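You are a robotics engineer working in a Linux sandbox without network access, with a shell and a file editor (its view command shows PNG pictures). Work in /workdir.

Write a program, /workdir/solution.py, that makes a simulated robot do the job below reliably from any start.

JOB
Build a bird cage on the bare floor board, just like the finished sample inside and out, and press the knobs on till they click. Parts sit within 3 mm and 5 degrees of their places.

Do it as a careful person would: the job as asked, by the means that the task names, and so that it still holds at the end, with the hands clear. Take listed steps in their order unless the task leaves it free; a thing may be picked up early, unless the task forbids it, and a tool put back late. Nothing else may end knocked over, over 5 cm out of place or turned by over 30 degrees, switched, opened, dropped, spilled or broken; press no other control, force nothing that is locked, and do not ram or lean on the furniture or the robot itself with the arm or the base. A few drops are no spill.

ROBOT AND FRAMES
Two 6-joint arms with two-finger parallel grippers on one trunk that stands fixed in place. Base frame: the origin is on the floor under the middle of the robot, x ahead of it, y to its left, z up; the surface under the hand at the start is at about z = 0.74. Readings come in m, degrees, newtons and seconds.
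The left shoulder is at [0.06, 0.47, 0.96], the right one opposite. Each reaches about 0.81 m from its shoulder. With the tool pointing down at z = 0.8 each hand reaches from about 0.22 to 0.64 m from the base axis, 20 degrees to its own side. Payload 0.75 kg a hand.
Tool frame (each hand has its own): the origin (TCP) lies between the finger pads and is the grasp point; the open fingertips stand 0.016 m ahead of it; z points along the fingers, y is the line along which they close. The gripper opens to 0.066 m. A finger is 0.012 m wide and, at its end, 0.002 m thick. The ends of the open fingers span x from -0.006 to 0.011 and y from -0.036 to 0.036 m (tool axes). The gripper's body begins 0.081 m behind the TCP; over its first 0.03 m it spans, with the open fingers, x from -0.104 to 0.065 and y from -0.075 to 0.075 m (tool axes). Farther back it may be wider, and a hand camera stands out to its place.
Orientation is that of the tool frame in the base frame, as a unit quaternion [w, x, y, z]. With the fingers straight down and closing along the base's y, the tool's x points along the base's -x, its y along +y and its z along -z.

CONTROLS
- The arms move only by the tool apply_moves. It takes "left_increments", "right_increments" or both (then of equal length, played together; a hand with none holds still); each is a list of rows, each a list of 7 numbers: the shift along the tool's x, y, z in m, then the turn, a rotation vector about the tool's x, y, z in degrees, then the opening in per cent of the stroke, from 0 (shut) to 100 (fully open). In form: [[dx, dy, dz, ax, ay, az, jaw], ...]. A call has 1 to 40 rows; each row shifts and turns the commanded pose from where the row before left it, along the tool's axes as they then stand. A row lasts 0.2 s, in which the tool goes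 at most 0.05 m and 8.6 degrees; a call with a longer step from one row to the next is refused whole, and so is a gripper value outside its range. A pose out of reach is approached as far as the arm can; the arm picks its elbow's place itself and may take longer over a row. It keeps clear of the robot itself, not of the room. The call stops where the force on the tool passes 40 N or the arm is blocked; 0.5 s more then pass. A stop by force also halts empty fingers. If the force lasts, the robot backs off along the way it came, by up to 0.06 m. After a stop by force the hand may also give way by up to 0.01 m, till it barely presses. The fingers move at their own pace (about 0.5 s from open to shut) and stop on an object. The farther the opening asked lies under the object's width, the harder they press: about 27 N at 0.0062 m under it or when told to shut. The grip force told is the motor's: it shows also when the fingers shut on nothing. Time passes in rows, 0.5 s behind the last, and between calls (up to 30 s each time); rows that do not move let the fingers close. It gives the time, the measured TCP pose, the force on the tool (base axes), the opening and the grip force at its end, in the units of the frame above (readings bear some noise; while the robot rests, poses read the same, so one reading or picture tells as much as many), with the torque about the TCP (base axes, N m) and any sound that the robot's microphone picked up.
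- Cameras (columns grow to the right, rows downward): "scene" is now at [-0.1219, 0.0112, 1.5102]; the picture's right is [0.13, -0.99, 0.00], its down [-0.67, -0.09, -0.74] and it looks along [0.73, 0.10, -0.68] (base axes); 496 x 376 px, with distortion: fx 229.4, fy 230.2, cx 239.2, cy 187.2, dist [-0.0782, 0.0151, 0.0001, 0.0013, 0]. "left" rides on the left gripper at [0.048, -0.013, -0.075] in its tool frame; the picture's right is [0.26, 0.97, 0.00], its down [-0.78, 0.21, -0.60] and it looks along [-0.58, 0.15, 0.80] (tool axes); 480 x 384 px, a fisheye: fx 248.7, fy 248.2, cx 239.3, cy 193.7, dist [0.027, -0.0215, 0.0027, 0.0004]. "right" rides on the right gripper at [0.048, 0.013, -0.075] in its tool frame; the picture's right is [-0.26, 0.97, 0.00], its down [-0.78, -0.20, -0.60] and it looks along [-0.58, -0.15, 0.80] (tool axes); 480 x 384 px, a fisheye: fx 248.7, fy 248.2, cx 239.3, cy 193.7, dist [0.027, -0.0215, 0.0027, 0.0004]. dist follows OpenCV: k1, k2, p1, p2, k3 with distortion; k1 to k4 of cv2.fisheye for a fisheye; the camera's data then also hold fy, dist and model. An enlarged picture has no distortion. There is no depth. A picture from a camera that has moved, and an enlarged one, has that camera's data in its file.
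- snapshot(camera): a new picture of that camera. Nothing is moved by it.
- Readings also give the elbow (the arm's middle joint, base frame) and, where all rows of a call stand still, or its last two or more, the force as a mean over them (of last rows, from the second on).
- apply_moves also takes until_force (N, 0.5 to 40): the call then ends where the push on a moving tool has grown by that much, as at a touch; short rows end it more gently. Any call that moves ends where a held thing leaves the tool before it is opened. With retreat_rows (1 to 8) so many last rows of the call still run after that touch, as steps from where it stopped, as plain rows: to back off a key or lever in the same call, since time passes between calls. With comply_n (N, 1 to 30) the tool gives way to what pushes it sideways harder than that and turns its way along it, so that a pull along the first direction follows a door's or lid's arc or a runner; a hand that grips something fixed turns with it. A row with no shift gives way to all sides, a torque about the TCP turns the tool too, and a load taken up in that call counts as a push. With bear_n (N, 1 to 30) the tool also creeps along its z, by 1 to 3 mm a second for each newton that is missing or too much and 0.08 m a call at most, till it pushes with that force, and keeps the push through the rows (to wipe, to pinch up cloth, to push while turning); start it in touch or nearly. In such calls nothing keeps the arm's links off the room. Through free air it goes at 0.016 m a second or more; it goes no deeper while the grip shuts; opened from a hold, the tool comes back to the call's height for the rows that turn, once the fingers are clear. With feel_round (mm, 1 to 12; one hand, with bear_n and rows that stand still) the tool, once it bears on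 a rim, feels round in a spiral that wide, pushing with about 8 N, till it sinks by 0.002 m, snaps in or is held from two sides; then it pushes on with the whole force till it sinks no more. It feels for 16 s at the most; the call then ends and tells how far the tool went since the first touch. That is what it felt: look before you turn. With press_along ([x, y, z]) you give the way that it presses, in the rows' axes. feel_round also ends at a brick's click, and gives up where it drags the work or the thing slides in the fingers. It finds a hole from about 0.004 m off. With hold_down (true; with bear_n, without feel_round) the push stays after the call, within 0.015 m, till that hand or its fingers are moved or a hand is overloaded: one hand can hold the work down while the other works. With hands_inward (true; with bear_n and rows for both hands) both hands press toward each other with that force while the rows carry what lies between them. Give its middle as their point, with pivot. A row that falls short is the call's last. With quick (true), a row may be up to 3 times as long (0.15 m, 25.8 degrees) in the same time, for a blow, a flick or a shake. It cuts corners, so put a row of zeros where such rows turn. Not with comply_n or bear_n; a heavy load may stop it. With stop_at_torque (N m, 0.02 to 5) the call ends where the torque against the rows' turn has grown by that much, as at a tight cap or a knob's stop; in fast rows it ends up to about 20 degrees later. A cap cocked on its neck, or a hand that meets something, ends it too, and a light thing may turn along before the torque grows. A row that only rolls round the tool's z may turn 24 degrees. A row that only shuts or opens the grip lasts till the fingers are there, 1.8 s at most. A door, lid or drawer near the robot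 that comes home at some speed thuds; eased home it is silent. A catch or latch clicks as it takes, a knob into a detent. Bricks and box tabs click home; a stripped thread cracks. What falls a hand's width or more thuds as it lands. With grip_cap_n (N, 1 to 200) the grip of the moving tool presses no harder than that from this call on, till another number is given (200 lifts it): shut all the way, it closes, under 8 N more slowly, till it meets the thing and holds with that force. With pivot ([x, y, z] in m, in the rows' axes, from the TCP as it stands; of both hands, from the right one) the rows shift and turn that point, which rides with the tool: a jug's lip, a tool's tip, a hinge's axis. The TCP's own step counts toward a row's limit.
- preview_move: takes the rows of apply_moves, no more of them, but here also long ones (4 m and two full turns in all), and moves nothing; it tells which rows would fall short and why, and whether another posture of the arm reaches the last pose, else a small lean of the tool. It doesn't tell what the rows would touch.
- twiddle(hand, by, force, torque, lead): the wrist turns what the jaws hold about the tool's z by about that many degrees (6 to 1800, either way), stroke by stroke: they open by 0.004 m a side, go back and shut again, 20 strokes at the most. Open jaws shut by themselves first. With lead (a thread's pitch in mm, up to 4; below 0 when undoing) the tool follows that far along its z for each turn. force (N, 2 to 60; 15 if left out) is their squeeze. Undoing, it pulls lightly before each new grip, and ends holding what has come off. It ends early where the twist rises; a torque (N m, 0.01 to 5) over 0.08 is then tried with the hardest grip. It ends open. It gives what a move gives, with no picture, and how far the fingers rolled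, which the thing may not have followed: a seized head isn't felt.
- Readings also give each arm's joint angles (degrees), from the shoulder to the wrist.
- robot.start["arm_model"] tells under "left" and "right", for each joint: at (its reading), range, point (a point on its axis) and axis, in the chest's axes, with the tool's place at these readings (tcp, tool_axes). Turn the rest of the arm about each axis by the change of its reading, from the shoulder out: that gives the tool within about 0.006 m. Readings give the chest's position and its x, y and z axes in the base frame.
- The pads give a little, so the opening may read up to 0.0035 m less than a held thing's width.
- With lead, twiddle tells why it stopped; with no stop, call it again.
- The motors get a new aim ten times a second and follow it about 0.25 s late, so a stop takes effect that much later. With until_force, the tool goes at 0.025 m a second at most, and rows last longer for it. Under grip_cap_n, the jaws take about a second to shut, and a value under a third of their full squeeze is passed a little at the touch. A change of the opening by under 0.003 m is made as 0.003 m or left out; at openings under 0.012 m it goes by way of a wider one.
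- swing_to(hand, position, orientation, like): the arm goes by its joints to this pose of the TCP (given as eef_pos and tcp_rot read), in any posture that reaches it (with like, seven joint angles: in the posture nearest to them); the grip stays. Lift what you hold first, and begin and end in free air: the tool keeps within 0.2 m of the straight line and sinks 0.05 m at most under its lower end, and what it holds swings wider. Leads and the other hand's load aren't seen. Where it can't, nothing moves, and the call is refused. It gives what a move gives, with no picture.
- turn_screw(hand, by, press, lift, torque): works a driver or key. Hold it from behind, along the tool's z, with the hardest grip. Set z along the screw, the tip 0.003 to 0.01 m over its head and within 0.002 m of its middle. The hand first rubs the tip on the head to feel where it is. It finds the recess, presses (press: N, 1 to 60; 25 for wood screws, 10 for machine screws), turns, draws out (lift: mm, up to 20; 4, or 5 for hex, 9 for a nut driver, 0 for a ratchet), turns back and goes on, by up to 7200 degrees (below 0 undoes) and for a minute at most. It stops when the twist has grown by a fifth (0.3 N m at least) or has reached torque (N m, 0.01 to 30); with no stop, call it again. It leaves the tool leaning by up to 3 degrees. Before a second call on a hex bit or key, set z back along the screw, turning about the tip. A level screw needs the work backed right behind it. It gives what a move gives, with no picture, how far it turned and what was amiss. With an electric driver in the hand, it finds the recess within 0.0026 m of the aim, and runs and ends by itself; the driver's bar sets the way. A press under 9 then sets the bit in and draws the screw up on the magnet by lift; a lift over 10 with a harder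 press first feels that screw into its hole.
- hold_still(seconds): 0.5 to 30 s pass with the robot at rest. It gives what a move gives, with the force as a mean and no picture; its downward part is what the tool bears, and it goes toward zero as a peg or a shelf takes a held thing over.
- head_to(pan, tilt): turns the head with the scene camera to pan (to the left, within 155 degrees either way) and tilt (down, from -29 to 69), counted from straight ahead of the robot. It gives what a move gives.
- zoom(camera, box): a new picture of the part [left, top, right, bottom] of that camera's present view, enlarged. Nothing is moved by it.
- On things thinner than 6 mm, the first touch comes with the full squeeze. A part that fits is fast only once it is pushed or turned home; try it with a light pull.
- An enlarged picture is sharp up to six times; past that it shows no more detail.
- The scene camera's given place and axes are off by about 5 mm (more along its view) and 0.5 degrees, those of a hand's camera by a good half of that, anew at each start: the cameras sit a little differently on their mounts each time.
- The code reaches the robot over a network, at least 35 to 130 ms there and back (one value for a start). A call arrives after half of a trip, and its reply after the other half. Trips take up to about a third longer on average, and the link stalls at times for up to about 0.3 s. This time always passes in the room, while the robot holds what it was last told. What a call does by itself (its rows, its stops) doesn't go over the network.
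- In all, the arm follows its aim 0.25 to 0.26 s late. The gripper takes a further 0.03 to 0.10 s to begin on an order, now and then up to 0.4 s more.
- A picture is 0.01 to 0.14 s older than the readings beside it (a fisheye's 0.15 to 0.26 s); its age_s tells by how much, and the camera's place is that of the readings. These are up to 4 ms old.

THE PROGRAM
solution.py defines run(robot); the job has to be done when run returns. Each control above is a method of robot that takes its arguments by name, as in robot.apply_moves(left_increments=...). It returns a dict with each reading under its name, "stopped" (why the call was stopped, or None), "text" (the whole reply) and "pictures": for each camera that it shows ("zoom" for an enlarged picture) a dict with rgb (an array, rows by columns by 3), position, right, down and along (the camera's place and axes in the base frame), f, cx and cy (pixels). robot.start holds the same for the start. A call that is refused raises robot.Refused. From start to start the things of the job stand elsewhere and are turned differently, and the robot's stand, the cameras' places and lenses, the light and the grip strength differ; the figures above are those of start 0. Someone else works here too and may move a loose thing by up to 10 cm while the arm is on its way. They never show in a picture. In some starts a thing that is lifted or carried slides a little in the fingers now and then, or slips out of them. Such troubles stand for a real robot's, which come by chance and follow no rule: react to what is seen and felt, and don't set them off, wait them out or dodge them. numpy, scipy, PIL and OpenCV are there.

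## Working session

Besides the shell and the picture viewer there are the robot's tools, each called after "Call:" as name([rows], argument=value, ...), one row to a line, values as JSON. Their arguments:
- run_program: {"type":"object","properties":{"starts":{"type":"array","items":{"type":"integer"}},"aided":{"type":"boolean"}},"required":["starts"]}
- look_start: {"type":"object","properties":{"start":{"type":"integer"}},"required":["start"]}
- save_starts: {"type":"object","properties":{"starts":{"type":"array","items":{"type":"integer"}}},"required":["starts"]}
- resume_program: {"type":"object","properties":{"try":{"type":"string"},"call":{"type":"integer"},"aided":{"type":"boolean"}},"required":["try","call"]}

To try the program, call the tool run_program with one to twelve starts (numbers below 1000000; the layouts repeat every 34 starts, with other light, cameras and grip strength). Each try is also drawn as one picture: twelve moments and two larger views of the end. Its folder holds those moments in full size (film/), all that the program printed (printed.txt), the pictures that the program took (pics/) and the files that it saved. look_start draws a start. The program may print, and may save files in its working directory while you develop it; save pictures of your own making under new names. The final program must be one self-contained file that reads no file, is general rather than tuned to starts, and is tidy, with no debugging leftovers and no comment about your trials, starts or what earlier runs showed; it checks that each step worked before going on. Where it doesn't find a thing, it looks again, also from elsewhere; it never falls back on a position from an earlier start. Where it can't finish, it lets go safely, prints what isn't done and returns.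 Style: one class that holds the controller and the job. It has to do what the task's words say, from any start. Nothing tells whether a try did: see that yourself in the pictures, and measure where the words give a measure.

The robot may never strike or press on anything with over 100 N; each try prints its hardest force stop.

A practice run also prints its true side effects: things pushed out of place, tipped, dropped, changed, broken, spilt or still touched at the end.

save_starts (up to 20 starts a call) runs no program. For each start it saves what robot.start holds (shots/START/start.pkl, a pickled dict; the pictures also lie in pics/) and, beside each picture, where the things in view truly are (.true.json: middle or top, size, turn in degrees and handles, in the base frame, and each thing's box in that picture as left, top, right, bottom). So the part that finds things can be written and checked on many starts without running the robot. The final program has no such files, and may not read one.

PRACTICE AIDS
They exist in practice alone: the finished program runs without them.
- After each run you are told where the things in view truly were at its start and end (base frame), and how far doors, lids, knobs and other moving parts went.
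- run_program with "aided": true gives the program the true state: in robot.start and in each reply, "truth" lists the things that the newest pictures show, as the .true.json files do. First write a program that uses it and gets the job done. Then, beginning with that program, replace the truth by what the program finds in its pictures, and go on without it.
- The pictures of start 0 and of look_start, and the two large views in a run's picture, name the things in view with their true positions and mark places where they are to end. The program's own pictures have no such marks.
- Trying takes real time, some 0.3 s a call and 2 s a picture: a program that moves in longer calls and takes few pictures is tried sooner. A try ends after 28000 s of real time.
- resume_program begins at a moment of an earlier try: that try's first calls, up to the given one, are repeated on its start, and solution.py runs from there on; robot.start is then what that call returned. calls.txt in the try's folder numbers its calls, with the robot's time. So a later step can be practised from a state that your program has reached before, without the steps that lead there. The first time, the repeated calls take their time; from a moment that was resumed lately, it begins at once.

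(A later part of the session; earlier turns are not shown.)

Call:
run_program(starts=[82,83,84,85,86,87,88,89,90,91,92,93])

```text
start 82: the program ran to its end; ended at 1596 s after 1044 calls; force stops 0; side effects: none; picture: runs/046_start82/film.png
truly, at the start (base frame, m): cage floor board middle [0.467, 0.064, 0.75], turned -88.0 degrees; cage post middle [0.357, -0.253, 0.84], turned -80.0 degrees; cage post middle [0.365, -0.302, 0.84], turned -80.0 degrees; cage post middle [0.374, -0.351, 0.84], turned -80.0 degrees; cage post middle [0.383, -0.401, 0.84], turned -80.0 degrees; short cage wall middle [0.326, 0.391, 0.822], turned -91.0 degrees; short cage wall middle [0.396, 0.39, 0.822], turned -91.0 degrees; cage door wall middle [0.466, 0.39, 0.822], turned -91.0 degrees; long cage wall middle [0.536, 0.389, 0.822], turned -91.0 degrees; bird perch middle [0.348, -0.204, 0.788], turned -80.0 degrees; seed cup middle [0.61, 0.018, 0.756], turned -24.0 degrees; cage roof middle [0.57, -0.235, 0.76], turned -99.0 degrees; corner knob middle [0.384, 0.229, 0.75], turned 134.0 degrees; corner knob middle [0.272, 0.309, 0.75], turned -53.0 degrees; corner knob middle [0.285, 0.159, 0.75], turned -165.0 degrees; corner knob middle [0.327, 0.025, 0.75], turned -170.0 degrees
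truly, at the end (base frame, m): cage floor board middle [0.347, -0.002, 0.75], turned -106.0 degrees; cage post middle [0.451, 0.081, 0.84], turned 74.0 degrees; cage post middle [0.319, 0.118, 0.841], turned -16.0 degrees; cage post middle [0.26, -0.089, 0.84], turned -105.0 degrees; cage post middle [0.391, -0.127, 0.84], turned -105.0 degrees; short cage wall middle [0.326, -0.108, 0.834], turned 164.0 degrees; short cage wall middle [0.385, 0.1, 0.834], turned -16.0 degrees; cage door wall middle [0.29, 0.014, 0.834], turned -106.0 degrees; long cage wall middle [0.421, -0.023, 0.834], turned 74.0 degrees; bird perch middle [0.368, 0.039, 0.788], turned 74.0 degrees; seed cup middle [0.341, -0.053, 0.762], turned -66.0 degrees; cage roof middle [0.355, -0.004, 0.931], turned -106.0 degrees; corner knob middle [0.451, 0.081, 0.932], turned 56.0 degrees; corner knob middle [0.391, -0.127, 0.932], turned 136.0 degrees; corner knob middle [0.319, 0.118, 0.932], turned 67.0 degrees; corner knob middle [0.26, -0.089, 0.932], turned 163.0 degrees
3 all 0.69 strain 3.2 moved [0.35 0.23 0.25] [ 0.12 -0.29 -0.2 ] 0.5s
   plug off -7.4 [-1.28 -0.9   8.53] [ 0.03  0.41 -0.48] tool [ 0.1   1.06 -0.44]
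  [497@1026] match scene+left+right ok knob 1:0.88/282 board:0.82/187 perch 1/postR:0.68/84 all 0.78 strain 7.1 moved [-0.05  0.65  2.24] [-0.56  0.36 -0.08] 0.5s
   audit board 0.8 3037
   audit post rack 0.97 321
   audit wall rack 0.8 201
== @1029 press knob 1
  [498@1034] match scene+left ok knob 1:0.94/144 board:0.83/313 perch 1/postR:0.68/146 all 0.78 strain 2.5 moved [-0.24 -0.31 -0.04] [ 0.33 -0.07  0.05] 0.5s
  TEXT 1040 heard: snap
   press 22 [ 0.92 -2.13 -0.39] [0.4, 1.3, 22.2]
The cage is built.
END 15 clicked 4 fails 5 cpu 366

start 83: the program ran to its end; ended at 1348 s after 903 calls; force stops 0; side effects: none; picture: runs/046_start83/film.png
truly, at the start (base frame, m): cage floor board middle [0.551, 0.019, 0.75], turned -167.0 degrees; cage post middle [0.36, -0.216, 0.84], turned -77.0 degrees; cage post middle [0.372, -0.265, 0.84], turned -77.0 degrees; cage post middle [0.383, -0.314, 0.84], turned -77.0 degrees; cage post middle [0.395, -0.362, 0.84], turned -77.0 degrees; short cage wall middle [0.399, 0.386, 0.822], turned -91.0 degrees; short cage wall middle [0.469, 0.384, 0.822], turned -91.0 degrees; cage door wall middle [0.539, 0.383, 0.822], turned -91.0 degrees; long cage wall middle [0.608, 0.381, 0.822], turned -91.0 degrees; bird perch middle [0.349, -0.168, 0.788], turned -77.0 degrees; seed cup middle [0.345, -0.03, 0.756], turned -41.0 degrees; cage roof middle [0.622, -0.307, 0.76], turned -128.0 degrees; corner knob middle [0.375, 0.039, 0.75], turned 170.0 degrees; corner knob middle [0.565, 0.203, 0.75], turned -171.0 degrees; corner knob middle [0.507, 0.188, 0.75], turned -71.0 degrees; corner knob middle [0.443, 0.176, 0.75], turned 179.0 degrees
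truly, at the end (base frame, m): cage floor board middle [0.406, 0.033, 0.75], turned 76.0 degrees; cage post middle [0.358, 0.157, 0.84], turned 76.0 degrees; cage post middle [0.437, -0.086, 0.84], turned -14.0 degrees; cage post middle [0.305, -0.053, 0.84], turned 166.0 degrees; cage post middle [0.49, 0.124, 0.84], turned 76.0 degrees; short cage wall middle [0.424, 0.14, 0.834], turned -14.0 degrees; short cage wall middle [0.371, -0.07, 0.834], turned 166.0 degrees; cage door wall middle [0.464, 0.019, 0.834], turned -104.0 degrees; long cage wall middle [0.332, 0.052, 0.834], turned -104.0 degrees; bird perch middle [0.386, -0.009, 0.788], turned -104.0 degrees; seed cup middle [0.41, 0.086, 0.762], turned 142.0 degrees; cage roof middle [0.397, 0.035, 0.931], turned -104.0 degrees; corner knob middle [0.49, 0.124, 0.932], turned 87.0 degrees; corner knob middle [0.305, -0.053, 0.932], turned -175.0 degrees; corner knob middle [0.437, -0.086, 0.932], turned 102.0 degrees; corner knob middle [0.358, 0.157, 0.932], turned 33.0 degrees
all 0.74 strain 2.9 moved [ 0.07 -0.09  0.16] [-0.47 -0.17  0.19] 0.6s
   plug off -8.0 [-0.52 -0.4   7.88] [ 0.47 -0.26 -0.14] tool [-0.65  1.05 -1.15]
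  [390@888] match scene+left+right ok knob 3:0.89/284 board:0.93/159 perch 1/postR:0.63/164 all 0.75 strain 4.1 moved [ 0.39 -0.08  2.02] [-0.25  0.07 -0.  ] 0.7s
   audit board 0.83 3142
   audit post rack 0.97 347
   audit wall rack 0.74 270
== @891 press knob 3
  [391@896] match scene+right ok knob 3:0.98/141 board:0.87/95 perch 1/postR:0.70/112 all 0.79 strain 2.4 moved [-0.31  0.01  0.02] [-0.08  0.1  -0.09] 0.4s
  TEXT 899 heard: snap
   press 22 [ 1.43  1.19 -0.82] [4.6, 5.0, 20.9]
The cage is built.
END 15 clicked 4 fails 0 cpu 288

start 84: the program ran to its end; ended at 1284 s after 887 calls; force stops 0; side effects: none; picture: runs/046_start84/film.png
truly, at the start (base frame, m): cage floor board middle [0.496, 0.026, 0.75], turned 55.0 degrees; cage post middle [0.336, -0.28, 0.84], turned -89.0 degrees; cage post middle [0.337, -0.33, 0.84], turned -89.0 degrees; cage post middle [0.338, -0.38, 0.84], turned -89.0 degrees; cage post middle [0.339, -0.43, 0.84], turned -89.0 degrees; short cage wall middle [0.445, 0.341, 0.822], turned -98.0 degrees; short cage wall middle [0.514, 0.332, 0.822], turned -98.0 degrees; cage door wall middle [0.583, 0.322, 0.822], turned -98.0 degrees; long cage wall middle [0.653, 0.312, 0.822], turned -98.0 degrees; bird perch middle [0.336, -0.23, 0.788], turned -89.0 degrees; seed cup middle [0.424, -0.25, 0.756], turned 101.0 degrees; cage roof middle [0.598, -0.333, 0.76], turned -62.0 degrees; corner knob middle [0.349, 0.215, 0.75], turned 114.0 degrees; corner knob middle [0.288, 0.144, 0.75], turned 88.0 degrees; corner knob middle [0.302, -0.141, 0.75], turned 64.0 degrees; corner knob middle [0.285, 0.075, 0.75], turned -127.0 degrees
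truly, at the end (base frame, m): cage floor board middle [0.408, 0.027, 0.75], turned 76.0 degrees; cage post middle [0.359, 0.15, 0.841], turned 76.0 degrees; cage post middle [0.491, 0.119, 0.84], turned 77.0 degrees; cage post middle [0.308, -0.059, 0.84], turned 166.0 degrees; cage post middle [0.44, -0.091, 0.841], turned -14.0 degrees; short cage wall middle [0.374, -0.075, 0.834], turned -13.0 degrees; short cage wall middle [0.425, 0.135, 0.834], turned -13.0 degrees; cage door wall middle [0.466, 0.014, 0.834], turned -104.0 degrees; long cage wall middle [0.334, 0.045, 0.834], turned -104.0 degrees; bird perch middle [0.389, -0.014, 0.788], turned -103.0 degrees; seed cup middle [0.412, 0.08, 0.762], turned -1.0 degrees; cage roof middle [0.399, 0.03, 0.931], turned -104.0 degrees; corner knob middle [0.359, 0.151, 0.932], turned 141.0 degrees; corner knob middle [0.308, -0.059, 0.932], turned -169.0 degrees; corner knob middle [0.44, -0.092, 0.932], turned -69.0 degrees; corner knob middle [0.491, 0.119, 0.932], turned 84.0 degrees
0 all 0.57 strain 3.0 moved [-0.23  0.06  0.19] [ 0.18 -0.37  0.16] 0.5s
   plug off -7.8 [-1.48 -0.27  8.14] [-0.5   0.09  0.02] tool [ 0.64 -0.89 -0.85]
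  [378@872] match scene+left+right ok knob 1:0.67/308 board:0.82/90 perch 1/postR:0.69/32 all 0.62 strain 4.3 moved [ 0.01 -0.28  1.8 ] [ 0.13  0.11 -0.04] 0.6s
   audit board 0.83 3161
   audit post rack 0.97 295
   audit wall rack 0.79 462
== @875 press knob 1
  [379@880] match scene+right ok knob 1:0.97/145 board:0.84/108 perch 1/postR:0.79/109 all 0.79 strain 2.9 moved [ 0.15 -0.04  0.13] [-0.19  0.18 -0.01] 0.5s
  TEXT 883 heard: snap
   press 22 [1.41 1.86 0.15] [-1.1, -1.3, 14.7]
The cage is built.
END 15 clicked 4 fails 0 cpu 265

start 85: the program ran to its end; ended at 1283 s after 813 calls; force stops 0; side effects: none; picture: runs/046_start85/film.png
truly, at the start (base frame, m): cage floor board middle [0.537, 0.082, 0.75], turned 176.0 degrees; cage post middle [0.4, -0.205, 0.84], turned -90.0 degrees; cage post middle [0.4, -0.255, 0.84], turned -90.0 degrees; cage post middle [0.4, -0.305, 0.84], turned -90.0 degrees; cage post middle [0.4, -0.355, 0.84], turned -90.0 degrees; short cage wall middle [0.428, 0.45, 0.822], turned -120.0 degrees; short cage wall middle [0.488, 0.415, 0.822], turned -120.0 degrees; cage door wall middle [0.549, 0.381, 0.822], turned -120.0 degrees; long cage wall middle [0.61, 0.346, 0.822], turned -120.0 degrees; bird perch middle [0.4, -0.155, 0.788], turned -90.0 degrees; seed cup middle [0.355, 0.019, 0.756], turned -82.0 degrees; cage roof middle [0.662, -0.323, 0.76], turned 85.0 degrees; corner knob middle [0.336, 0.363, 0.75], turned -28.0 degrees; corner knob middle [0.377, -0.069, 0.75], turned -154.0 degrees; corner knob middle [0.574, -0.055, 0.75], turned 87.0 degrees; corner knob middle [0.329, -0.269, 0.75], turned -65.0 degrees
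truly, at the end (base frame, m): cage floor board middle [0.402, 0.043, 0.75], turned 80.0 degrees; cage post middle [0.345, 0.163, 0.841], turned 81.0 degrees; cage post middle [0.441, -0.073, 0.841], turned -10.0 degrees; cage post middle [0.307, -0.05, 0.84], turned 170.0 degrees; cage post middle [0.479, 0.139, 0.84], turned 80.0 degrees; short cage wall middle [0.374, -0.062, 0.834], turned -10.0 degrees; short cage wall middle [0.412, 0.151, 0.834], turned 170.0 degrees; cage door wall middle [0.46, 0.033, 0.834], turned 80.0 degrees; long cage wall middle [0.326, 0.057, 0.834], turned 80.0 degrees; bird perch middle [0.385, 0.0, 0.788], turned -100.0 degrees; seed cup middle [0.403, 0.096, 0.762], turned 150.0 degrees; cage roof middle [0.393, 0.045, 0.931], turned 80.0 degrees; corner knob middle [0.479, 0.139, 0.932], turned 68.0 degrees; corner knob middle [0.307, -0.05, 0.932], turned 139.0 degrees; corner knob middle [0.345, 0.162, 0.932], turned -113.0 degrees; corner knob middle [0.441, -0.073, 0.932], turned -71.0 degrees
stR:0.21/70 all 0.59 strain 4.7 moved [-0.17  0.25  0.77] [ 1.86 -1.58  0.05] 0.5s
   plug off -7.5 [-0.53  0.07  8.05] [-0.07 -2.44  0.32] tool [-0.81 -1.27 -1.17]
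  [388@796] match left+right ok knob 2:0.81/245 board:0.70/77 perch 1/postR:0.68/65 all 0.65 strain 4.6 moved [-0.36  0.22  1.91] [-0.05 -0.01  0.05] 0.6s
   audit board 0.92 1238
   audit post rack 0.79 40
   audit wall rack 0.87 318
== @799 press knob 2
  [389@804] match scene+left ok knob 2:0.94/147 board:0.69/256 perch 1/postR:0.64/52 all 0.76 strain 2.7 moved [-0.06 -0.81  0.01] [0.09 0.11 0.02] 0.5s
  TEXT 809 heard: snap
   press 22 [ 1.99 -1.53 -0.95] [0.0, -0.3, 19.8]
The cage is built.
END 15 clicked 4 fails 1 cpu 251

start 86: the program ran to its end; ended at 1306 s after 868 calls; force stops 0; side effects: none; picture: runs/046_start86/film.png
truly, at the start (base frame, m): cage floor board middle [0.546, 0.041, 0.75], turned -138.0 degrees; cage post middle [0.398, -0.239, 0.84], turned -94.0 degrees; cage post middle [0.395, -0.289, 0.84], turned -94.0 degrees; cage post middle [0.392, -0.339, 0.84], turned -94.0 degrees; cage post middle [0.389, -0.389, 0.84], turned -94.0 degrees; short cage wall middle [0.361, 0.378, 0.822], turned -94.0 degrees; short cage wall middle [0.431, 0.373, 0.822], turned -94.0 degrees; cage door wall middle [0.501, 0.368, 0.822], turned -94.0 degrees; long cage wall middle [0.571, 0.364, 0.822], turned -94.0 degrees; bird perch middle [0.401, -0.189, 0.788], turned -94.0 degrees; seed cup middle [0.318, -0.277, 0.756], turned -75.0 degrees; cage roof middle [0.631, -0.315, 0.76], turned -179.0 degrees; corner knob middle [0.491, 0.234, 0.75], turned -178.0 degrees; corner knob middle [0.357, -0.008, 0.75], turned 135.0 degrees; corner knob middle [0.337, 0.188, 0.75], turned 80.0 degrees; corner knob middle [0.432, 0.258, 0.75], turned 87.0 degrees
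truly, at the end (base frame, m): cage floor board middle [0.401, 0.004, 0.75], turned 74.0 degrees; cage post middle [0.356, 0.129, 0.84], turned 74.0 degrees; cage post middle [0.429, -0.116, 0.841], turned -16.0 degrees; cage post middle [0.298, -0.079, 0.84], turned -105.0 degrees; cage post middle [0.487, 0.092, 0.84], turned 74.0 degrees; short cage wall middle [0.364, -0.098, 0.834], turned 164.0 degrees; short cage wall middle [0.422, 0.111, 0.834], turned -15.0 degrees; cage door wall middle [0.458, -0.011, 0.834], turned -106.0 degrees; long cage wall middle [0.327, 0.025, 0.834], turned -106.0 degrees; bird perch middle [0.38, -0.037, 0.788], turned -106.0 degrees; seed cup middle [0.407, 0.056, 0.762], turned 16.0 degrees; cage roof middle [0.392, 0.006, 0.931], turned -106.0 degrees; corner knob middle [0.298, -0.079, 0.932], turned -168.0 degrees; corner knob middle [0.429, -0.116, 0.932], turned -34.0 degrees; corner knob middle [0.487, 0.092, 0.932], turned 69.0 degrees; corner knob middle [0.356, 0.129, 0.932], turned 48.0 degrees
stR:0.70/20 all 0.46 strain 3.7 moved [0.43 0.03 0.28] [ 0.13 -0.93 -0.04] 0.5s
   plug off -8.0 [-0.5   0.94  7.79] [ 0.2  -0.9  -0.13] tool [-0.52  0.31 -1.32]
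  [400@853] match left+right ok knob 4:0.35/245 board:0.00/0 perch 1/postR:0.56/65 all 0.45 strain 4.3 moved [-0.13 -0.21  0.85] [ 0.01 -0.06 -0.21] 0.5s
   audit board 0.78 2399
   audit post rack 0.98 185
   audit wall rack 0.76 319
== @856 press knob 4
  [401@861] match scene+right ok knob 4:0.98/146 board:0.84/324 perch 1/postR:0.77/149 all 0.77 strain 3.6 moved [ 0.01 -0.34  0.72] [-0.24  0.25 -0.06] 0.6s
  TEXT 864 heard: snap
   press 22 [1.72 1.14 0.21] [-2.0, -1.7, 19.7]
The cage is built.
END 15 clicked 4 fails 3 cpu 271

start 87: the program ran to its end; ended at 1260 s after 829 calls; force stops 0; side effects: none; picture: runs/046_start87/film.png
truly, at the start (base frame, m): cage floor board middle [0.498, -0.045, 0.75], turned 177.0 degrees; cage post middle [0.316, -0.247, 0.84], turned -80.0 degrees; cage post middle [0.324, -0.297, 0.84], turned -80.0 degrees; cage post middle [0.333, -0.346, 0.84], turned -80.0 degrees; cage post middle [0.341, -0.395, 0.84], turned -80.0 degrees; short cage wall middle [0.356, 0.262, 0.822], turned -83.0 degrees; short cage wall middle [0.425, 0.271, 0.822], turned -83.0 degrees; cage door wall middle [0.495, 0.28, 0.822], turned -83.0 degrees; long cage wall middle [0.564, 0.289, 0.822], turned -83.0 degrees; bird perch middle [0.307, -0.198, 0.788], turned -80.0 degrees; seed cup middle [0.314, -0.055, 0.756], turned 138.0 degrees; cage roof middle [0.586, -0.395, 0.76], turned -11.0 degrees; corner knob middle [0.381, 0.101, 0.75], turned -159.0 degrees; corner knob middle [0.491, -0.201, 0.75], turned -127.0 degrees; corner knob middle [0.32, 0.124, 0.75], turned 80.0 degrees; corner knob middle [0.328, 0.063, 0.75], turned -73.0 degrees
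truly, at the end (base frame, m): cage floor board middle [0.377, 0.008, 0.75], turned 180.0 degrees; cage post middle [0.485, 0.067, 0.84], turned 90.0 degrees; cage post middle [0.269, 0.068, 0.84], turned 0.0 degrees; cage post middle [0.268, -0.068, 0.84], turned -90.0 degrees; cage post middle [0.484, -0.069, 0.84], turned -93.0 degrees; short cage wall middle [0.485, -0.001, 0.834], turned 90.0 degrees; short cage wall middle [0.268, 0.0, 0.834], turned -90.0 degrees; cage door wall middle [0.376, 0.067, 0.834], turned 0.0 degrees; long cage wall middle [0.376, -0.069, 0.834], turned 0.0 degrees; bird perch middle [0.421, -0.001, 0.788], turned 0.0 degrees; seed cup middle [0.324, 0.0, 0.762], turned 156.0 degrees; cage roof middle [0.377, -0.001, 0.93], turned 0.0 degrees; corner knob middle [0.485, 0.067, 0.932], turned 51.0 degrees; corner knob middle [0.484, -0.069, 0.932], turned -71.0 degrees; corner knob middle [0.268, -0.068, 0.932], turned 178.0 degrees; corner knob middle [0.269, 0.068, 0.932], turned 26.0 degrees
 all 0.62 strain 2.1 moved [-0.09  0.12  0.14] [ 1.11  0.2  -0.09] 0.5s
   plug off -7.8 [-0.6   1.45  7.98] [ 0.08 -1.02  0.32] tool [-1.29 -1.46 -1.18]
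  [405@813] match scene+left+right ok knob 4:0.82/279 board:0.00/0 perch 1/postR:0.72/110 all 0.61 strain 4.2 moved [-0.26  0.13  1.92] [-0.28 -0.05 -0.14] 0.5s
   audit board 0.88 2487
   audit post rack 0.98 328
   audit wall rack 0.73 689
== @816 press knob 4
  [406@821] match scene+right ok knob 4:0.98/144 board:0.73/57 perch 1/postR:0.63/119 all 0.73 strain 3.0 moved [ 0.28 -0.19 -0.05] [-0.14  0.22 -0.01] 0.4s
  TEXT 825 heard: snap
   press 22 [ 0.81  0.52 -0.36] [-0.2, 0.8, 17.5]
The cage is built.
END 15 clicked 4 fails 1 cpu 254

start 88: the program ran to its end; ended at 1482 s after 942 calls; force stops 0; side effects: none; picture: runs/046_start88/film.png
truly, at the start (base frame, m): cage floor board middle [0.485, -0.044, 0.75], turned -3.0 degrees; cage post middle [0.39, -0.247, 0.84], turned -97.0 degrees; cage post middle [0.384, -0.297, 0.84], turned -97.0 degrees; cage post middle [0.378, -0.347, 0.84], turned -97.0 degrees; cage post middle [0.372, -0.396, 0.84], turned -97.0 degrees; short cage wall middle [0.449, 0.355, 0.822], turned -102.0 degrees; short cage wall middle [0.518, 0.34, 0.822], turned -102.0 degrees; cage door wall middle [0.586, 0.325, 0.822], turned -102.0 degrees; long cage wall middle [0.654, 0.31, 0.822], turned -102.0 degrees; bird perch middle [0.396, -0.198, 0.788], turned -97.0 degrees; seed cup middle [0.445, 0.151, 0.756], turned 100.0 degrees; cage roof middle [0.576, -0.423, 0.76], turned 3.0 degrees; corner knob middle [0.373, 0.347, 0.75], turned 104.0 degrees; corner knob middle [0.516, 0.109, 0.75], turned 168.0 degrees; corner knob middle [0.517, 0.194, 0.75], turned -8.0 degrees; corner knob middle [0.323, -0.015, 0.75], turned -164.0 degrees
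truly, at the end (base frame, m): cage floor board middle [0.415, -0.042, 0.75], turned -179.0 degrees; cage post middle [0.525, -0.116, 0.84], turned 91.0 degrees; cage post middle [0.308, -0.121, 0.84], turned -88.0 degrees; cage post middle [0.521, 0.02, 0.84], turned 2.0 degrees; cage post middle [0.305, 0.015, 0.84], turned 1.0 degrees; short cage wall middle [0.523, -0.048, 0.834], turned 91.0 degrees; short cage wall middle [0.307, -0.054, 0.834], turned -89.0 degrees; cage door wall middle [0.413, 0.017, 0.834], turned 2.0 degrees; long cage wall middle [0.417, -0.119, 0.834], turned -179.0 degrees; bird perch middle [0.46, -0.049, 0.788], turned -179.0 degrees; seed cup middle [0.363, -0.053, 0.762], turned 42.0 degrees; cage roof middle [0.415, -0.05, 0.931], turned 1.0 degrees; corner knob middle [0.525, -0.116, 0.932], turned 147.0 degrees; corner knob middle [0.521, 0.02, 0.932], turned 89.0 degrees; corner knob middle [0.306, 0.015, 0.932], turned 124.0 degrees; corner knob middle [0.308, -0.121, 0.932], turned -168.0 degrees
0.66/94 all 0.58 strain 3.5 moved [-0.26 -0.27 -0.07] [ 0.17  0.41 -0.01] 0.5s
   plug off -5.9 [ 0.36  0.2  10.03] [-0.13  0.08  0.17] tool [ 0.35 -0.08  1.04]
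  [549@926] match scene+left+right ok knob 4:0.84/263 board:0.79/11 perch 1/postR:0.50/133 all 0.65 strain 4.4 moved [0.24 0.08 2.  ] [-0.12  0.01  0.05] 0.5s
   audit board 0.82 2306
   audit post rack 0.95 329
   audit wall rack 0.7 287
== @929 press knob 4
  [550@934] match scene+right ok knob 4:0.93/137 board:0.80/32 perch 1/postR:0.65/117 all 0.73 strain 1.6 moved [0.13 0.19 0.02] [-0.04  0.17  0.17] 0.3s
  TEXT 938 heard: snap
   press 22 [ 0.62 -0.09  0.17] [3.0, 1.1, 13.5]
The cage is built.
END 15 clicked 4 fails 2 cpu 339

start 89: the program ran to its end; ended at 1336 s after 885 calls; force stops 0; side effects: none; picture: runs/046_start89/film.png
truly, at the start (base frame, m): cage floor board middle [0.495, 0.043, 0.75], turned 162.0 degrees; cage post middle [0.329, -0.293, 0.84], turned -74.0 degrees; cage post middle [0.342, -0.341, 0.84], turned -74.0 degrees; cage post middle [0.356, -0.389, 0.84], turned -74.0 degrees; cage post middle [0.369, -0.438, 0.84], turned -74.0 degrees; short cage wall middle [0.378, 0.328, 0.822], turned -90.0 degrees; short cage wall middle [0.448, 0.328, 0.822], turned -90.0 degrees; cage door wall middle [0.518, 0.328, 0.822], turned -90.0 degrees; long cage wall middle [0.588, 0.327, 0.822], turned -90.0 degrees; bird perch middle [0.315, -0.245, 0.788], turned -74.0 degrees; seed cup middle [0.442, -0.145, 0.756], turned -105.0 degrees; cage roof middle [0.58, -0.386, 0.76], turned -129.0 degrees; corner knob middle [0.301, 0.005, 0.75], turned 134.0 degrees; corner knob middle [0.291, 0.104, 0.75], turned -175.0 degrees; corner knob middle [0.288, -0.045, 0.75], turned 30.0 degrees; corner knob middle [0.52, -0.136, 0.75], turned 107.0 degrees
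truly, at the end (base frame, m): cage floor board middle [0.394, 0.061, 0.75], turned 166.0 degrees; cage post middle [0.513, 0.093, 0.84], turned 76.0 degrees; cage post middle [0.303, 0.144, 0.84], turned 77.0 degrees; cage post middle [0.271, 0.012, 0.84], turned 167.0 degrees; cage post middle [0.481, -0.04, 0.841], turned 76.0 degrees; short cage wall middle [0.287, 0.077, 0.834], turned -104.0 degrees; short cage wall middle [0.497, 0.027, 0.834], turned -103.0 degrees; cage door wall middle [0.409, 0.118, 0.834], turned -14.0 degrees; long cage wall middle [0.375, -0.014, 0.834], turned -14.0 degrees; bird perch middle [0.435, 0.042, 0.788], turned 166.0 degrees; seed cup middle [0.342, 0.065, 0.762], turned -74.0 degrees; cage roof middle [0.392, 0.052, 0.931], turned -14.0 degrees; corner knob middle [0.303, 0.144, 0.932], turned 173.0 degrees; corner knob middle [0.513, 0.093, 0.932], turned 98.0 degrees; corner knob middle [0.271, 0.012, 0.932], turned 156.0 degrees; corner knob middle [0.481, -0.04, 0.932], turned -69.0 degrees
/132 all 0.71 strain 3.6 moved [-0.39  0.19  0.02] [-0.39 -0.1   0.05] 0.8s
   plug off -7.7 [-1.66 -0.44  8.2 ] [0.08 0.35 0.09] tool [ 0.35 -1.   -0.74]
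  [496@868] match scene+left+right ok knob 4:0.85/294 board:0.53/56 perch 1/postR:0.88/132 all 0.69 strain 4.3 moved [ 0.41 -0.09  1.76] [0.24 0.05 0.05] 0.7s
   audit board 0.81 2947
   audit post rack 0.98 276
   audit wall rack 0.78 470
== @871 press knob 4
  [497@876] match scene+right ok knob 4:0.84/143 board:0.63/51 perch 1/postR:0.86/111 all 0.72 strain 2.0 moved [-0.1  -0.17  0.  ] [-0.05  0.08  0.06] 0.4s
  TEXT 881 heard: snap
   press 22 [-0.21  0.47  0.36] [-7.6, -5.8, 17.0]
The cage is built.
END 15 clicked 4 fails 0 cpu 306

start 90: the program ran to its end; ended at 1362 s after 891 calls; force stops 0; side effects: none; picture: runs/046_start90/film.png
truly, at the start (base frame, m): cage floor board middle [0.576, 0.051, 0.75], turned -175.0 degrees; cage post middle [0.435, -0.207, 0.84], turned -95.0 degrees; cage post middle [0.431, -0.257, 0.84], turned -95.0 degrees; cage post middle [0.426, -0.307, 0.84], turned -95.0 degrees; cage post middle [0.422, -0.357, 0.84], turned -95.0 degrees; short cage wall middle [0.431, 0.355, 0.822], turned -96.0 degrees; short cage wall middle [0.501, 0.347, 0.822], turned -96.0 degrees; cage door wall middle [0.57, 0.34, 0.822], turned -96.0 degrees; long cage wall middle [0.64, 0.332, 0.822], turned -96.0 degrees; bird perch middle [0.439, -0.158, 0.788], turned -95.0 degrees; seed cup middle [0.378, -0.033, 0.756], turned -117.0 degrees; cage roof middle [0.655, -0.171, 0.76], turned 2.0 degrees; corner knob middle [0.471, 0.21, 0.75], turned 47.0 degrees; corner knob middle [0.38, 0.146, 0.75], turned 31.0 degrees; corner knob middle [0.591, 0.186, 0.75], turned -151.0 degrees; corner knob middle [0.355, -0.191, 0.75], turned 85.0 degrees
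truly, at the end (base frame, m): cage floor board middle [0.408, 0.044, 0.75], turned 75.0 degrees; cage post middle [0.493, 0.133, 0.84], turned -15.0 degrees; cage post middle [0.362, 0.168, 0.84], turned 75.0 degrees; cage post middle [0.305, -0.041, 0.84], turned 165.0 degrees; cage post middle [0.436, -0.076, 0.84], turned -15.0 degrees; short cage wall middle [0.371, -0.059, 0.834], turned -15.0 degrees; short cage wall middle [0.428, 0.15, 0.834], turned -15.0 degrees; cage door wall middle [0.465, 0.028, 0.834], turned -105.0 degrees; long cage wall middle [0.334, 0.064, 0.834], turned -105.0 degrees; bird perch middle [0.387, 0.003, 0.788], turned 75.0 degrees; seed cup middle [0.413, 0.096, 0.762], turned 160.0 degrees; cage roof middle [0.399, 0.046, 0.931], turned 75.0 degrees; corner knob middle [0.362, 0.168, 0.932], turned 86.0 degrees; corner knob middle [0.493, 0.132, 0.932], turned 77.0 degrees; corner knob middle [0.305, -0.04, 0.932], turned -155.0 degrees; corner knob middle [0.436, -0.076, 0.932], turned -56.0 degrees
stR:0.43/4 all 0.59 strain 3.6 moved [-0.01  0.04  0.2 ] [ 0.03 -0.35  0.12] 0.4s
   plug off -5.2 [-1.2  -0.41 10.71] [-0.03 -0.33  0.28] tool [-1.15  0.14  1.67]
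  [335@875] match left+right ok knob 4:0.35/244 board:0.00/0 perch 1/postR:0.82/70 all 0.55 strain 4.1 moved [-0.29 -0.33  0.85] [ 0.05  0.   -0.11] 0.5s
   audit board 0.74 2363
   audit post rack 0.93 333
   audit wall rack 0.74 396
== @878 press knob 4
  [336@883] match scene+right ok knob 4:0.96/144 board:0.72/334 perch 1/postR:0.76/166 all 0.76 strain 4.7 moved [ 0.15 -0.31  0.85] [-0.12  0.01 -0.18] 0.6s
  TEXT 887 heard: snap
   press 22 [0.9  1.43 0.28] [2.3, 2.8, 22.3]
The cage is built.
END 15 clicked 4 fails 0 cpu 240

start 91: the program ran to its end; ended at 1378 s after 902 calls; force stops 0; side effects: none; picture: runs/046_start91/film.png
truly, at the start (base frame, m): cage floor board middle [0.555, 0.064, 0.75], turned 87.0 degrees; cage post middle [0.383, -0.224, 0.84], turned -83.0 degrees; cage post middle [0.389, -0.274, 0.84], turned -83.0 degrees; cage post middle [0.396, -0.324, 0.84], turned -83.0 degrees; cage post middle [0.402, -0.373, 0.84], turned -83.0 degrees; short cage wall middle [0.423, 0.388, 0.822], turned -86.0 degrees; short cage wall middle [0.493, 0.393, 0.822], turned -86.0 degrees; cage door wall middle [0.562, 0.398, 0.822], turned -86.0 degrees; long cage wall middle [0.632, 0.403, 0.822], turned -86.0 degrees; bird perch middle [0.376, -0.175, 0.788], turned -83.0 degrees; seed cup middle [0.409, 0.028, 0.756], turned 42.0 degrees; cage roof middle [0.605, -0.247, 0.76], turned -25.0 degrees; corner knob middle [0.381, 0.212, 0.75], turned -174.0 degrees; corner knob middle [0.384, 0.147, 0.75], turned -134.0 degrees; corner knob middle [0.32, 0.184, 0.75], turned 89.0 degrees; corner knob middle [0.361, 0.091, 0.75], turned 87.0 degrees
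truly, at the end (base frame, m): cage floor board middle [0.405, 0.02, 0.75], turned 75.0 degrees; cage post middle [0.358, 0.145, 0.84], turned 75.0 degrees; cage post middle [0.49, 0.11, 0.84], turned 75.0 degrees; cage post middle [0.303, -0.064, 0.84], turned -105.0 degrees; cage post middle [0.435, -0.099, 0.84], turned -14.0 degrees; short cage wall middle [0.369, -0.082, 0.834], turned 165.0 degrees; short cage wall middle [0.424, 0.127, 0.834], turned -15.0 degrees; cage door wall middle [0.463, 0.006, 0.834], turned -105.0 degrees; long cage wall middle [0.331, 0.041, 0.834], turned -105.0 degrees; bird perch middle [0.385, -0.021, 0.788], turned -105.0 degrees; seed cup middle [0.409, 0.073, 0.762], turned -129.0 degrees; cage roof middle [0.397, 0.022, 0.931], turned 75.0 degrees; corner knob middle [0.435, -0.099, 0.932], turned 161.0 degrees; corner knob middle [0.49, 0.11, 0.932], turned 53.0 degrees; corner knob middle [0.303, -0.064, 0.932], turned -175.0 degrees; corner knob middle [0.358, 0.145, 0.932], turned 74.0 degrees
.68/123 all 0.65 strain 2.2 moved [-0.05 -0.04  0.14] [-0.2  -0.26 -0.02] 0.5s
   plug off -6.2 [0.62 0.59 9.71] [ 0.24 -0.48 -0.08] tool [ 0.68 -0.06  0.68]
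  [347@885] match left+right ok knob 4:0.97/238 board:0.69/85 perch 1/postR:0.64/191 all 0.69 strain 4.4 moved [ 0.1  -0.7   2.04] [-0.03 -0.07 -0.02] 0.5s
   audit board 0.8 2536
   audit post rack 0.97 347
   audit wall rack 0.78 106
== @888 press knob 4
  [348@893] match scene+right ok knob 4:0.95/136 board:0.82/143 perch 1/postR:0.76/125 all 0.79 strain 3.5 moved [-0.49  0.05  0.02] [-0.07  0.14 -0.08] 0.4s
  TEXT 898 heard: snap
   press 22 [ 0.11  0.99 -0.56] [-2.7, -2.0, 19.2]
The cage is built.
END 15 clicked 4 fails 1 cpu 239

start 92: the program ran to its end; ended at 1348 s after 886 calls; force stops 0; side effects: none; picture: runs/046_start92/film.png
truly, at the start (base frame, m): cage floor board middle [0.501, -0.004, 0.75], turned 179.0 degrees; cage post middle [0.345, -0.202, 0.84], turned -90.0 degrees; cage post middle [0.345, -0.252, 0.84], turned -90.0 degrees; cage post middle [0.345, -0.302, 0.84], turned -90.0 degrees; cage post middle [0.345, -0.352, 0.84], turned -90.0 degrees; short cage wall middle [0.417, 0.343, 0.822], turned -77.0 degrees; short cage wall middle [0.485, 0.359, 0.822], turned -77.0 degrees; cage door wall middle [0.553, 0.375, 0.822], turned -77.0 degrees; long cage wall middle [0.622, 0.391, 0.822], turned -77.0 degrees; bird perch middle [0.345, -0.152, 0.788], turned -90.0 degrees; seed cup middle [0.329, 0.053, 0.756], turned -162.0 degrees; cage roof middle [0.594, -0.415, 0.76], turned -78.0 degrees; corner knob middle [0.46, 0.15, 0.75], turned 121.0 degrees; corner knob middle [0.582, 0.204, 0.75], turned -133.0 degrees; corner knob middle [0.348, 0.188, 0.75], turned 119.0 degrees; corner knob middle [0.519, -0.149, 0.75], turned 61.0 degrees
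truly, at the end (base frame, m): cage floor board middle [0.426, 0.057, 0.75], turned 179.0 degrees; cage post middle [0.535, 0.115, 0.84], turned -91.0 degrees; cage post middle [0.534, -0.022, 0.84], turned 179.0 degrees; cage post middle [0.317, -0.019, 0.84], turned -91.0 degrees; cage post middle [0.319, 0.117, 0.84], turned -91.0 degrees; short cage wall middle [0.319, 0.049, 0.834], turned -91.0 degrees; short cage wall middle [0.534, 0.046, 0.834], turned -91.0 degrees; cage door wall middle [0.427, 0.115, 0.834], turned -1.0 degrees; long cage wall middle [0.426, -0.02, 0.834], turned -1.0 degrees; bird perch middle [0.471, 0.047, 0.788], turned 179.0 degrees; seed cup middle [0.375, 0.048, 0.762], turned 158.0 degrees; cage roof middle [0.426, 0.047, 0.93], turned -1.0 degrees; corner knob middle [0.319, 0.117, 0.932], turned 23.0 degrees; corner knob middle [0.535, 0.115, 0.932], turned 65.0 degrees; corner knob middle [0.534, -0.022, 0.932], turned 115.0 degrees; corner knob middle [0.317, -0.019, 0.932], turned -118.0 degrees
.84/104 all 0.74 strain 3.9 moved [0.04 0.11 0.03] [ 0.01 -0.04 -0.08] 0.5s
   plug off -9.8 [-0.91 -0.29  6.16] [ 0.05  0.04 -0.06] tool [-0.26  0.61 -2.83]
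  [390@869] match scene+left+right ok knob 4:0.84/281 board:0.00/0 perch 1/postR:0.85/120 all 0.78 strain 4.5 moved [-0.07  0.3   1.88] [-0.49 -0.18 -0.03] 0.5s
   audit board 0.83 2286
   audit post rack 0.93 377
   audit wall rack 0.78 720
== @872 press knob 4
  [391@877] match scene+left ok knob 4:0.95/140 board:0.60/74 perch 1/postR:0.88/109 all 0.81 strain 2.4 moved [-0.16  0.01  0.03] [0.16 0.2  0.03] 0.4s
  TEXT 882 heard: snap
   press 22 [ 1.33 -0.03 -0.68] [8.3, -6.8, 21.3]
The cage is built.
END 15 clicked 4 fails 1 cpu 260

start 93: the program ran to its end; ended at 1484 s after 964 calls; force stops 0; side effects: none; picture: runs/046_start93/film.png
truly, at the start (base frame, m): cage floor board middle [0.63, 0.111, 0.75], turned -94.0 degrees; cage post middle [0.47, -0.112, 0.84], turned -90.0 degrees; cage post middle [0.469, -0.162, 0.84], turned -90.0 degrees; cage post middle [0.469, -0.212, 0.84], turned -90.0 degrees; cage post middle [0.469, -0.262, 0.84], turned -90.0 degrees; short cage wall middle [0.485, 0.366, 0.822], turned -63.0 degrees; short cage wall middle [0.548, 0.398, 0.822], turned -63.0 degrees; cage door wall middle [0.61, 0.43, 0.822], turned -63.0 degrees; long cage wall middle [0.672, 0.462, 0.822], turned -63.0 degrees; bird perch middle [0.47, -0.062, 0.788], turned -90.0 degrees; seed cup middle [0.418, 0.042, 0.756], turned 80.0 degrees; cage roof middle [0.685, -0.259, 0.76], turned 95.0 degrees; corner knob middle [0.46, 0.181, 0.75], turned -170.0 degrees; corner knob middle [0.478, 0.127, 0.75], turned 159.0 degrees; corner knob middle [0.366, 0.298, 0.75], turned -26.0 degrees; corner knob middle [0.385, -0.165, 0.75], turned 24.0 degrees
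truly, at the end (base frame, m): cage floor board middle [0.406, 0.131, 0.75], turned -89.0 degrees; cage post middle [0.481, 0.24, 0.84], turned 1.0 degrees; cage post middle [0.348, 0.022, 0.84], turned 1.0 degrees; cage post middle [0.484, 0.024, 0.84], turned -89.0 degrees; cage post middle [0.345, 0.238, 0.84], turned -89.0 degrees; short cage wall middle [0.416, 0.023, 0.834], turned -180.0 degrees; short cage wall middle [0.414, 0.239, 0.834], turned 1.0 degrees; cage door wall middle [0.346, 0.13, 0.834], turned -89.0 degrees; long cage wall middle [0.483, 0.132, 0.834], turned -89.0 degrees; bird perch middle [0.414, 0.176, 0.788], turned -89.0 degrees; seed cup middle [0.416, 0.079, 0.762], turned 63.0 degrees; cage roof middle [0.414, 0.131, 0.93], turned 91.0 degrees; corner knob middle [0.345, 0.238, 0.932], turned 49.0 degrees; corner knob middle [0.348, 0.022, 0.932], turned -147.0 degrees; corner knob middle [0.481, 0.24, 0.932], turned 48.0 degrees; corner knob middle [0.484, 0.024, 0.932], turned -72.0 degrees
/70 all 0.76 strain 3.6 moved [-0.3  -0.32  0.08] [-0.45 -0.03 -0.1 ] 0.5s
   plug off -6.3 [-0.29 -0.53  9.58] [ 0.29 -0.54 -0.08] tool [-0.11  0.57  0.49]
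  [380@948] match scene+left+right ok knob 4:0.91/285 board:0.88/130 perch 1/postR:0.84/72 all 0.76 strain 4.8 moved [0.21 0.67 2.12] [-0.59 -0.   -0.11] 0.6s
   audit board 0.77 2095
   audit post rack 0.99 373
   audit wall rack 0.9 205
== @951 press knob 4
  [381@956] match scene+left ok knob 4:0.97/131 board:0.81/172 perch 1/postR:0.82/109 all 0.83 strain 2.5 moved [ 0.09 -0.14 -0.01] [ 0.17 -0.07  0.08] 0.4s
  TEXT 960 heard: snap
   press 22 [ 0.28 -2.44 -0.81] [3.8, -3.4, 20.6]
The cage is built.
END 15 clicked 4 fails 1 cpu 259
```

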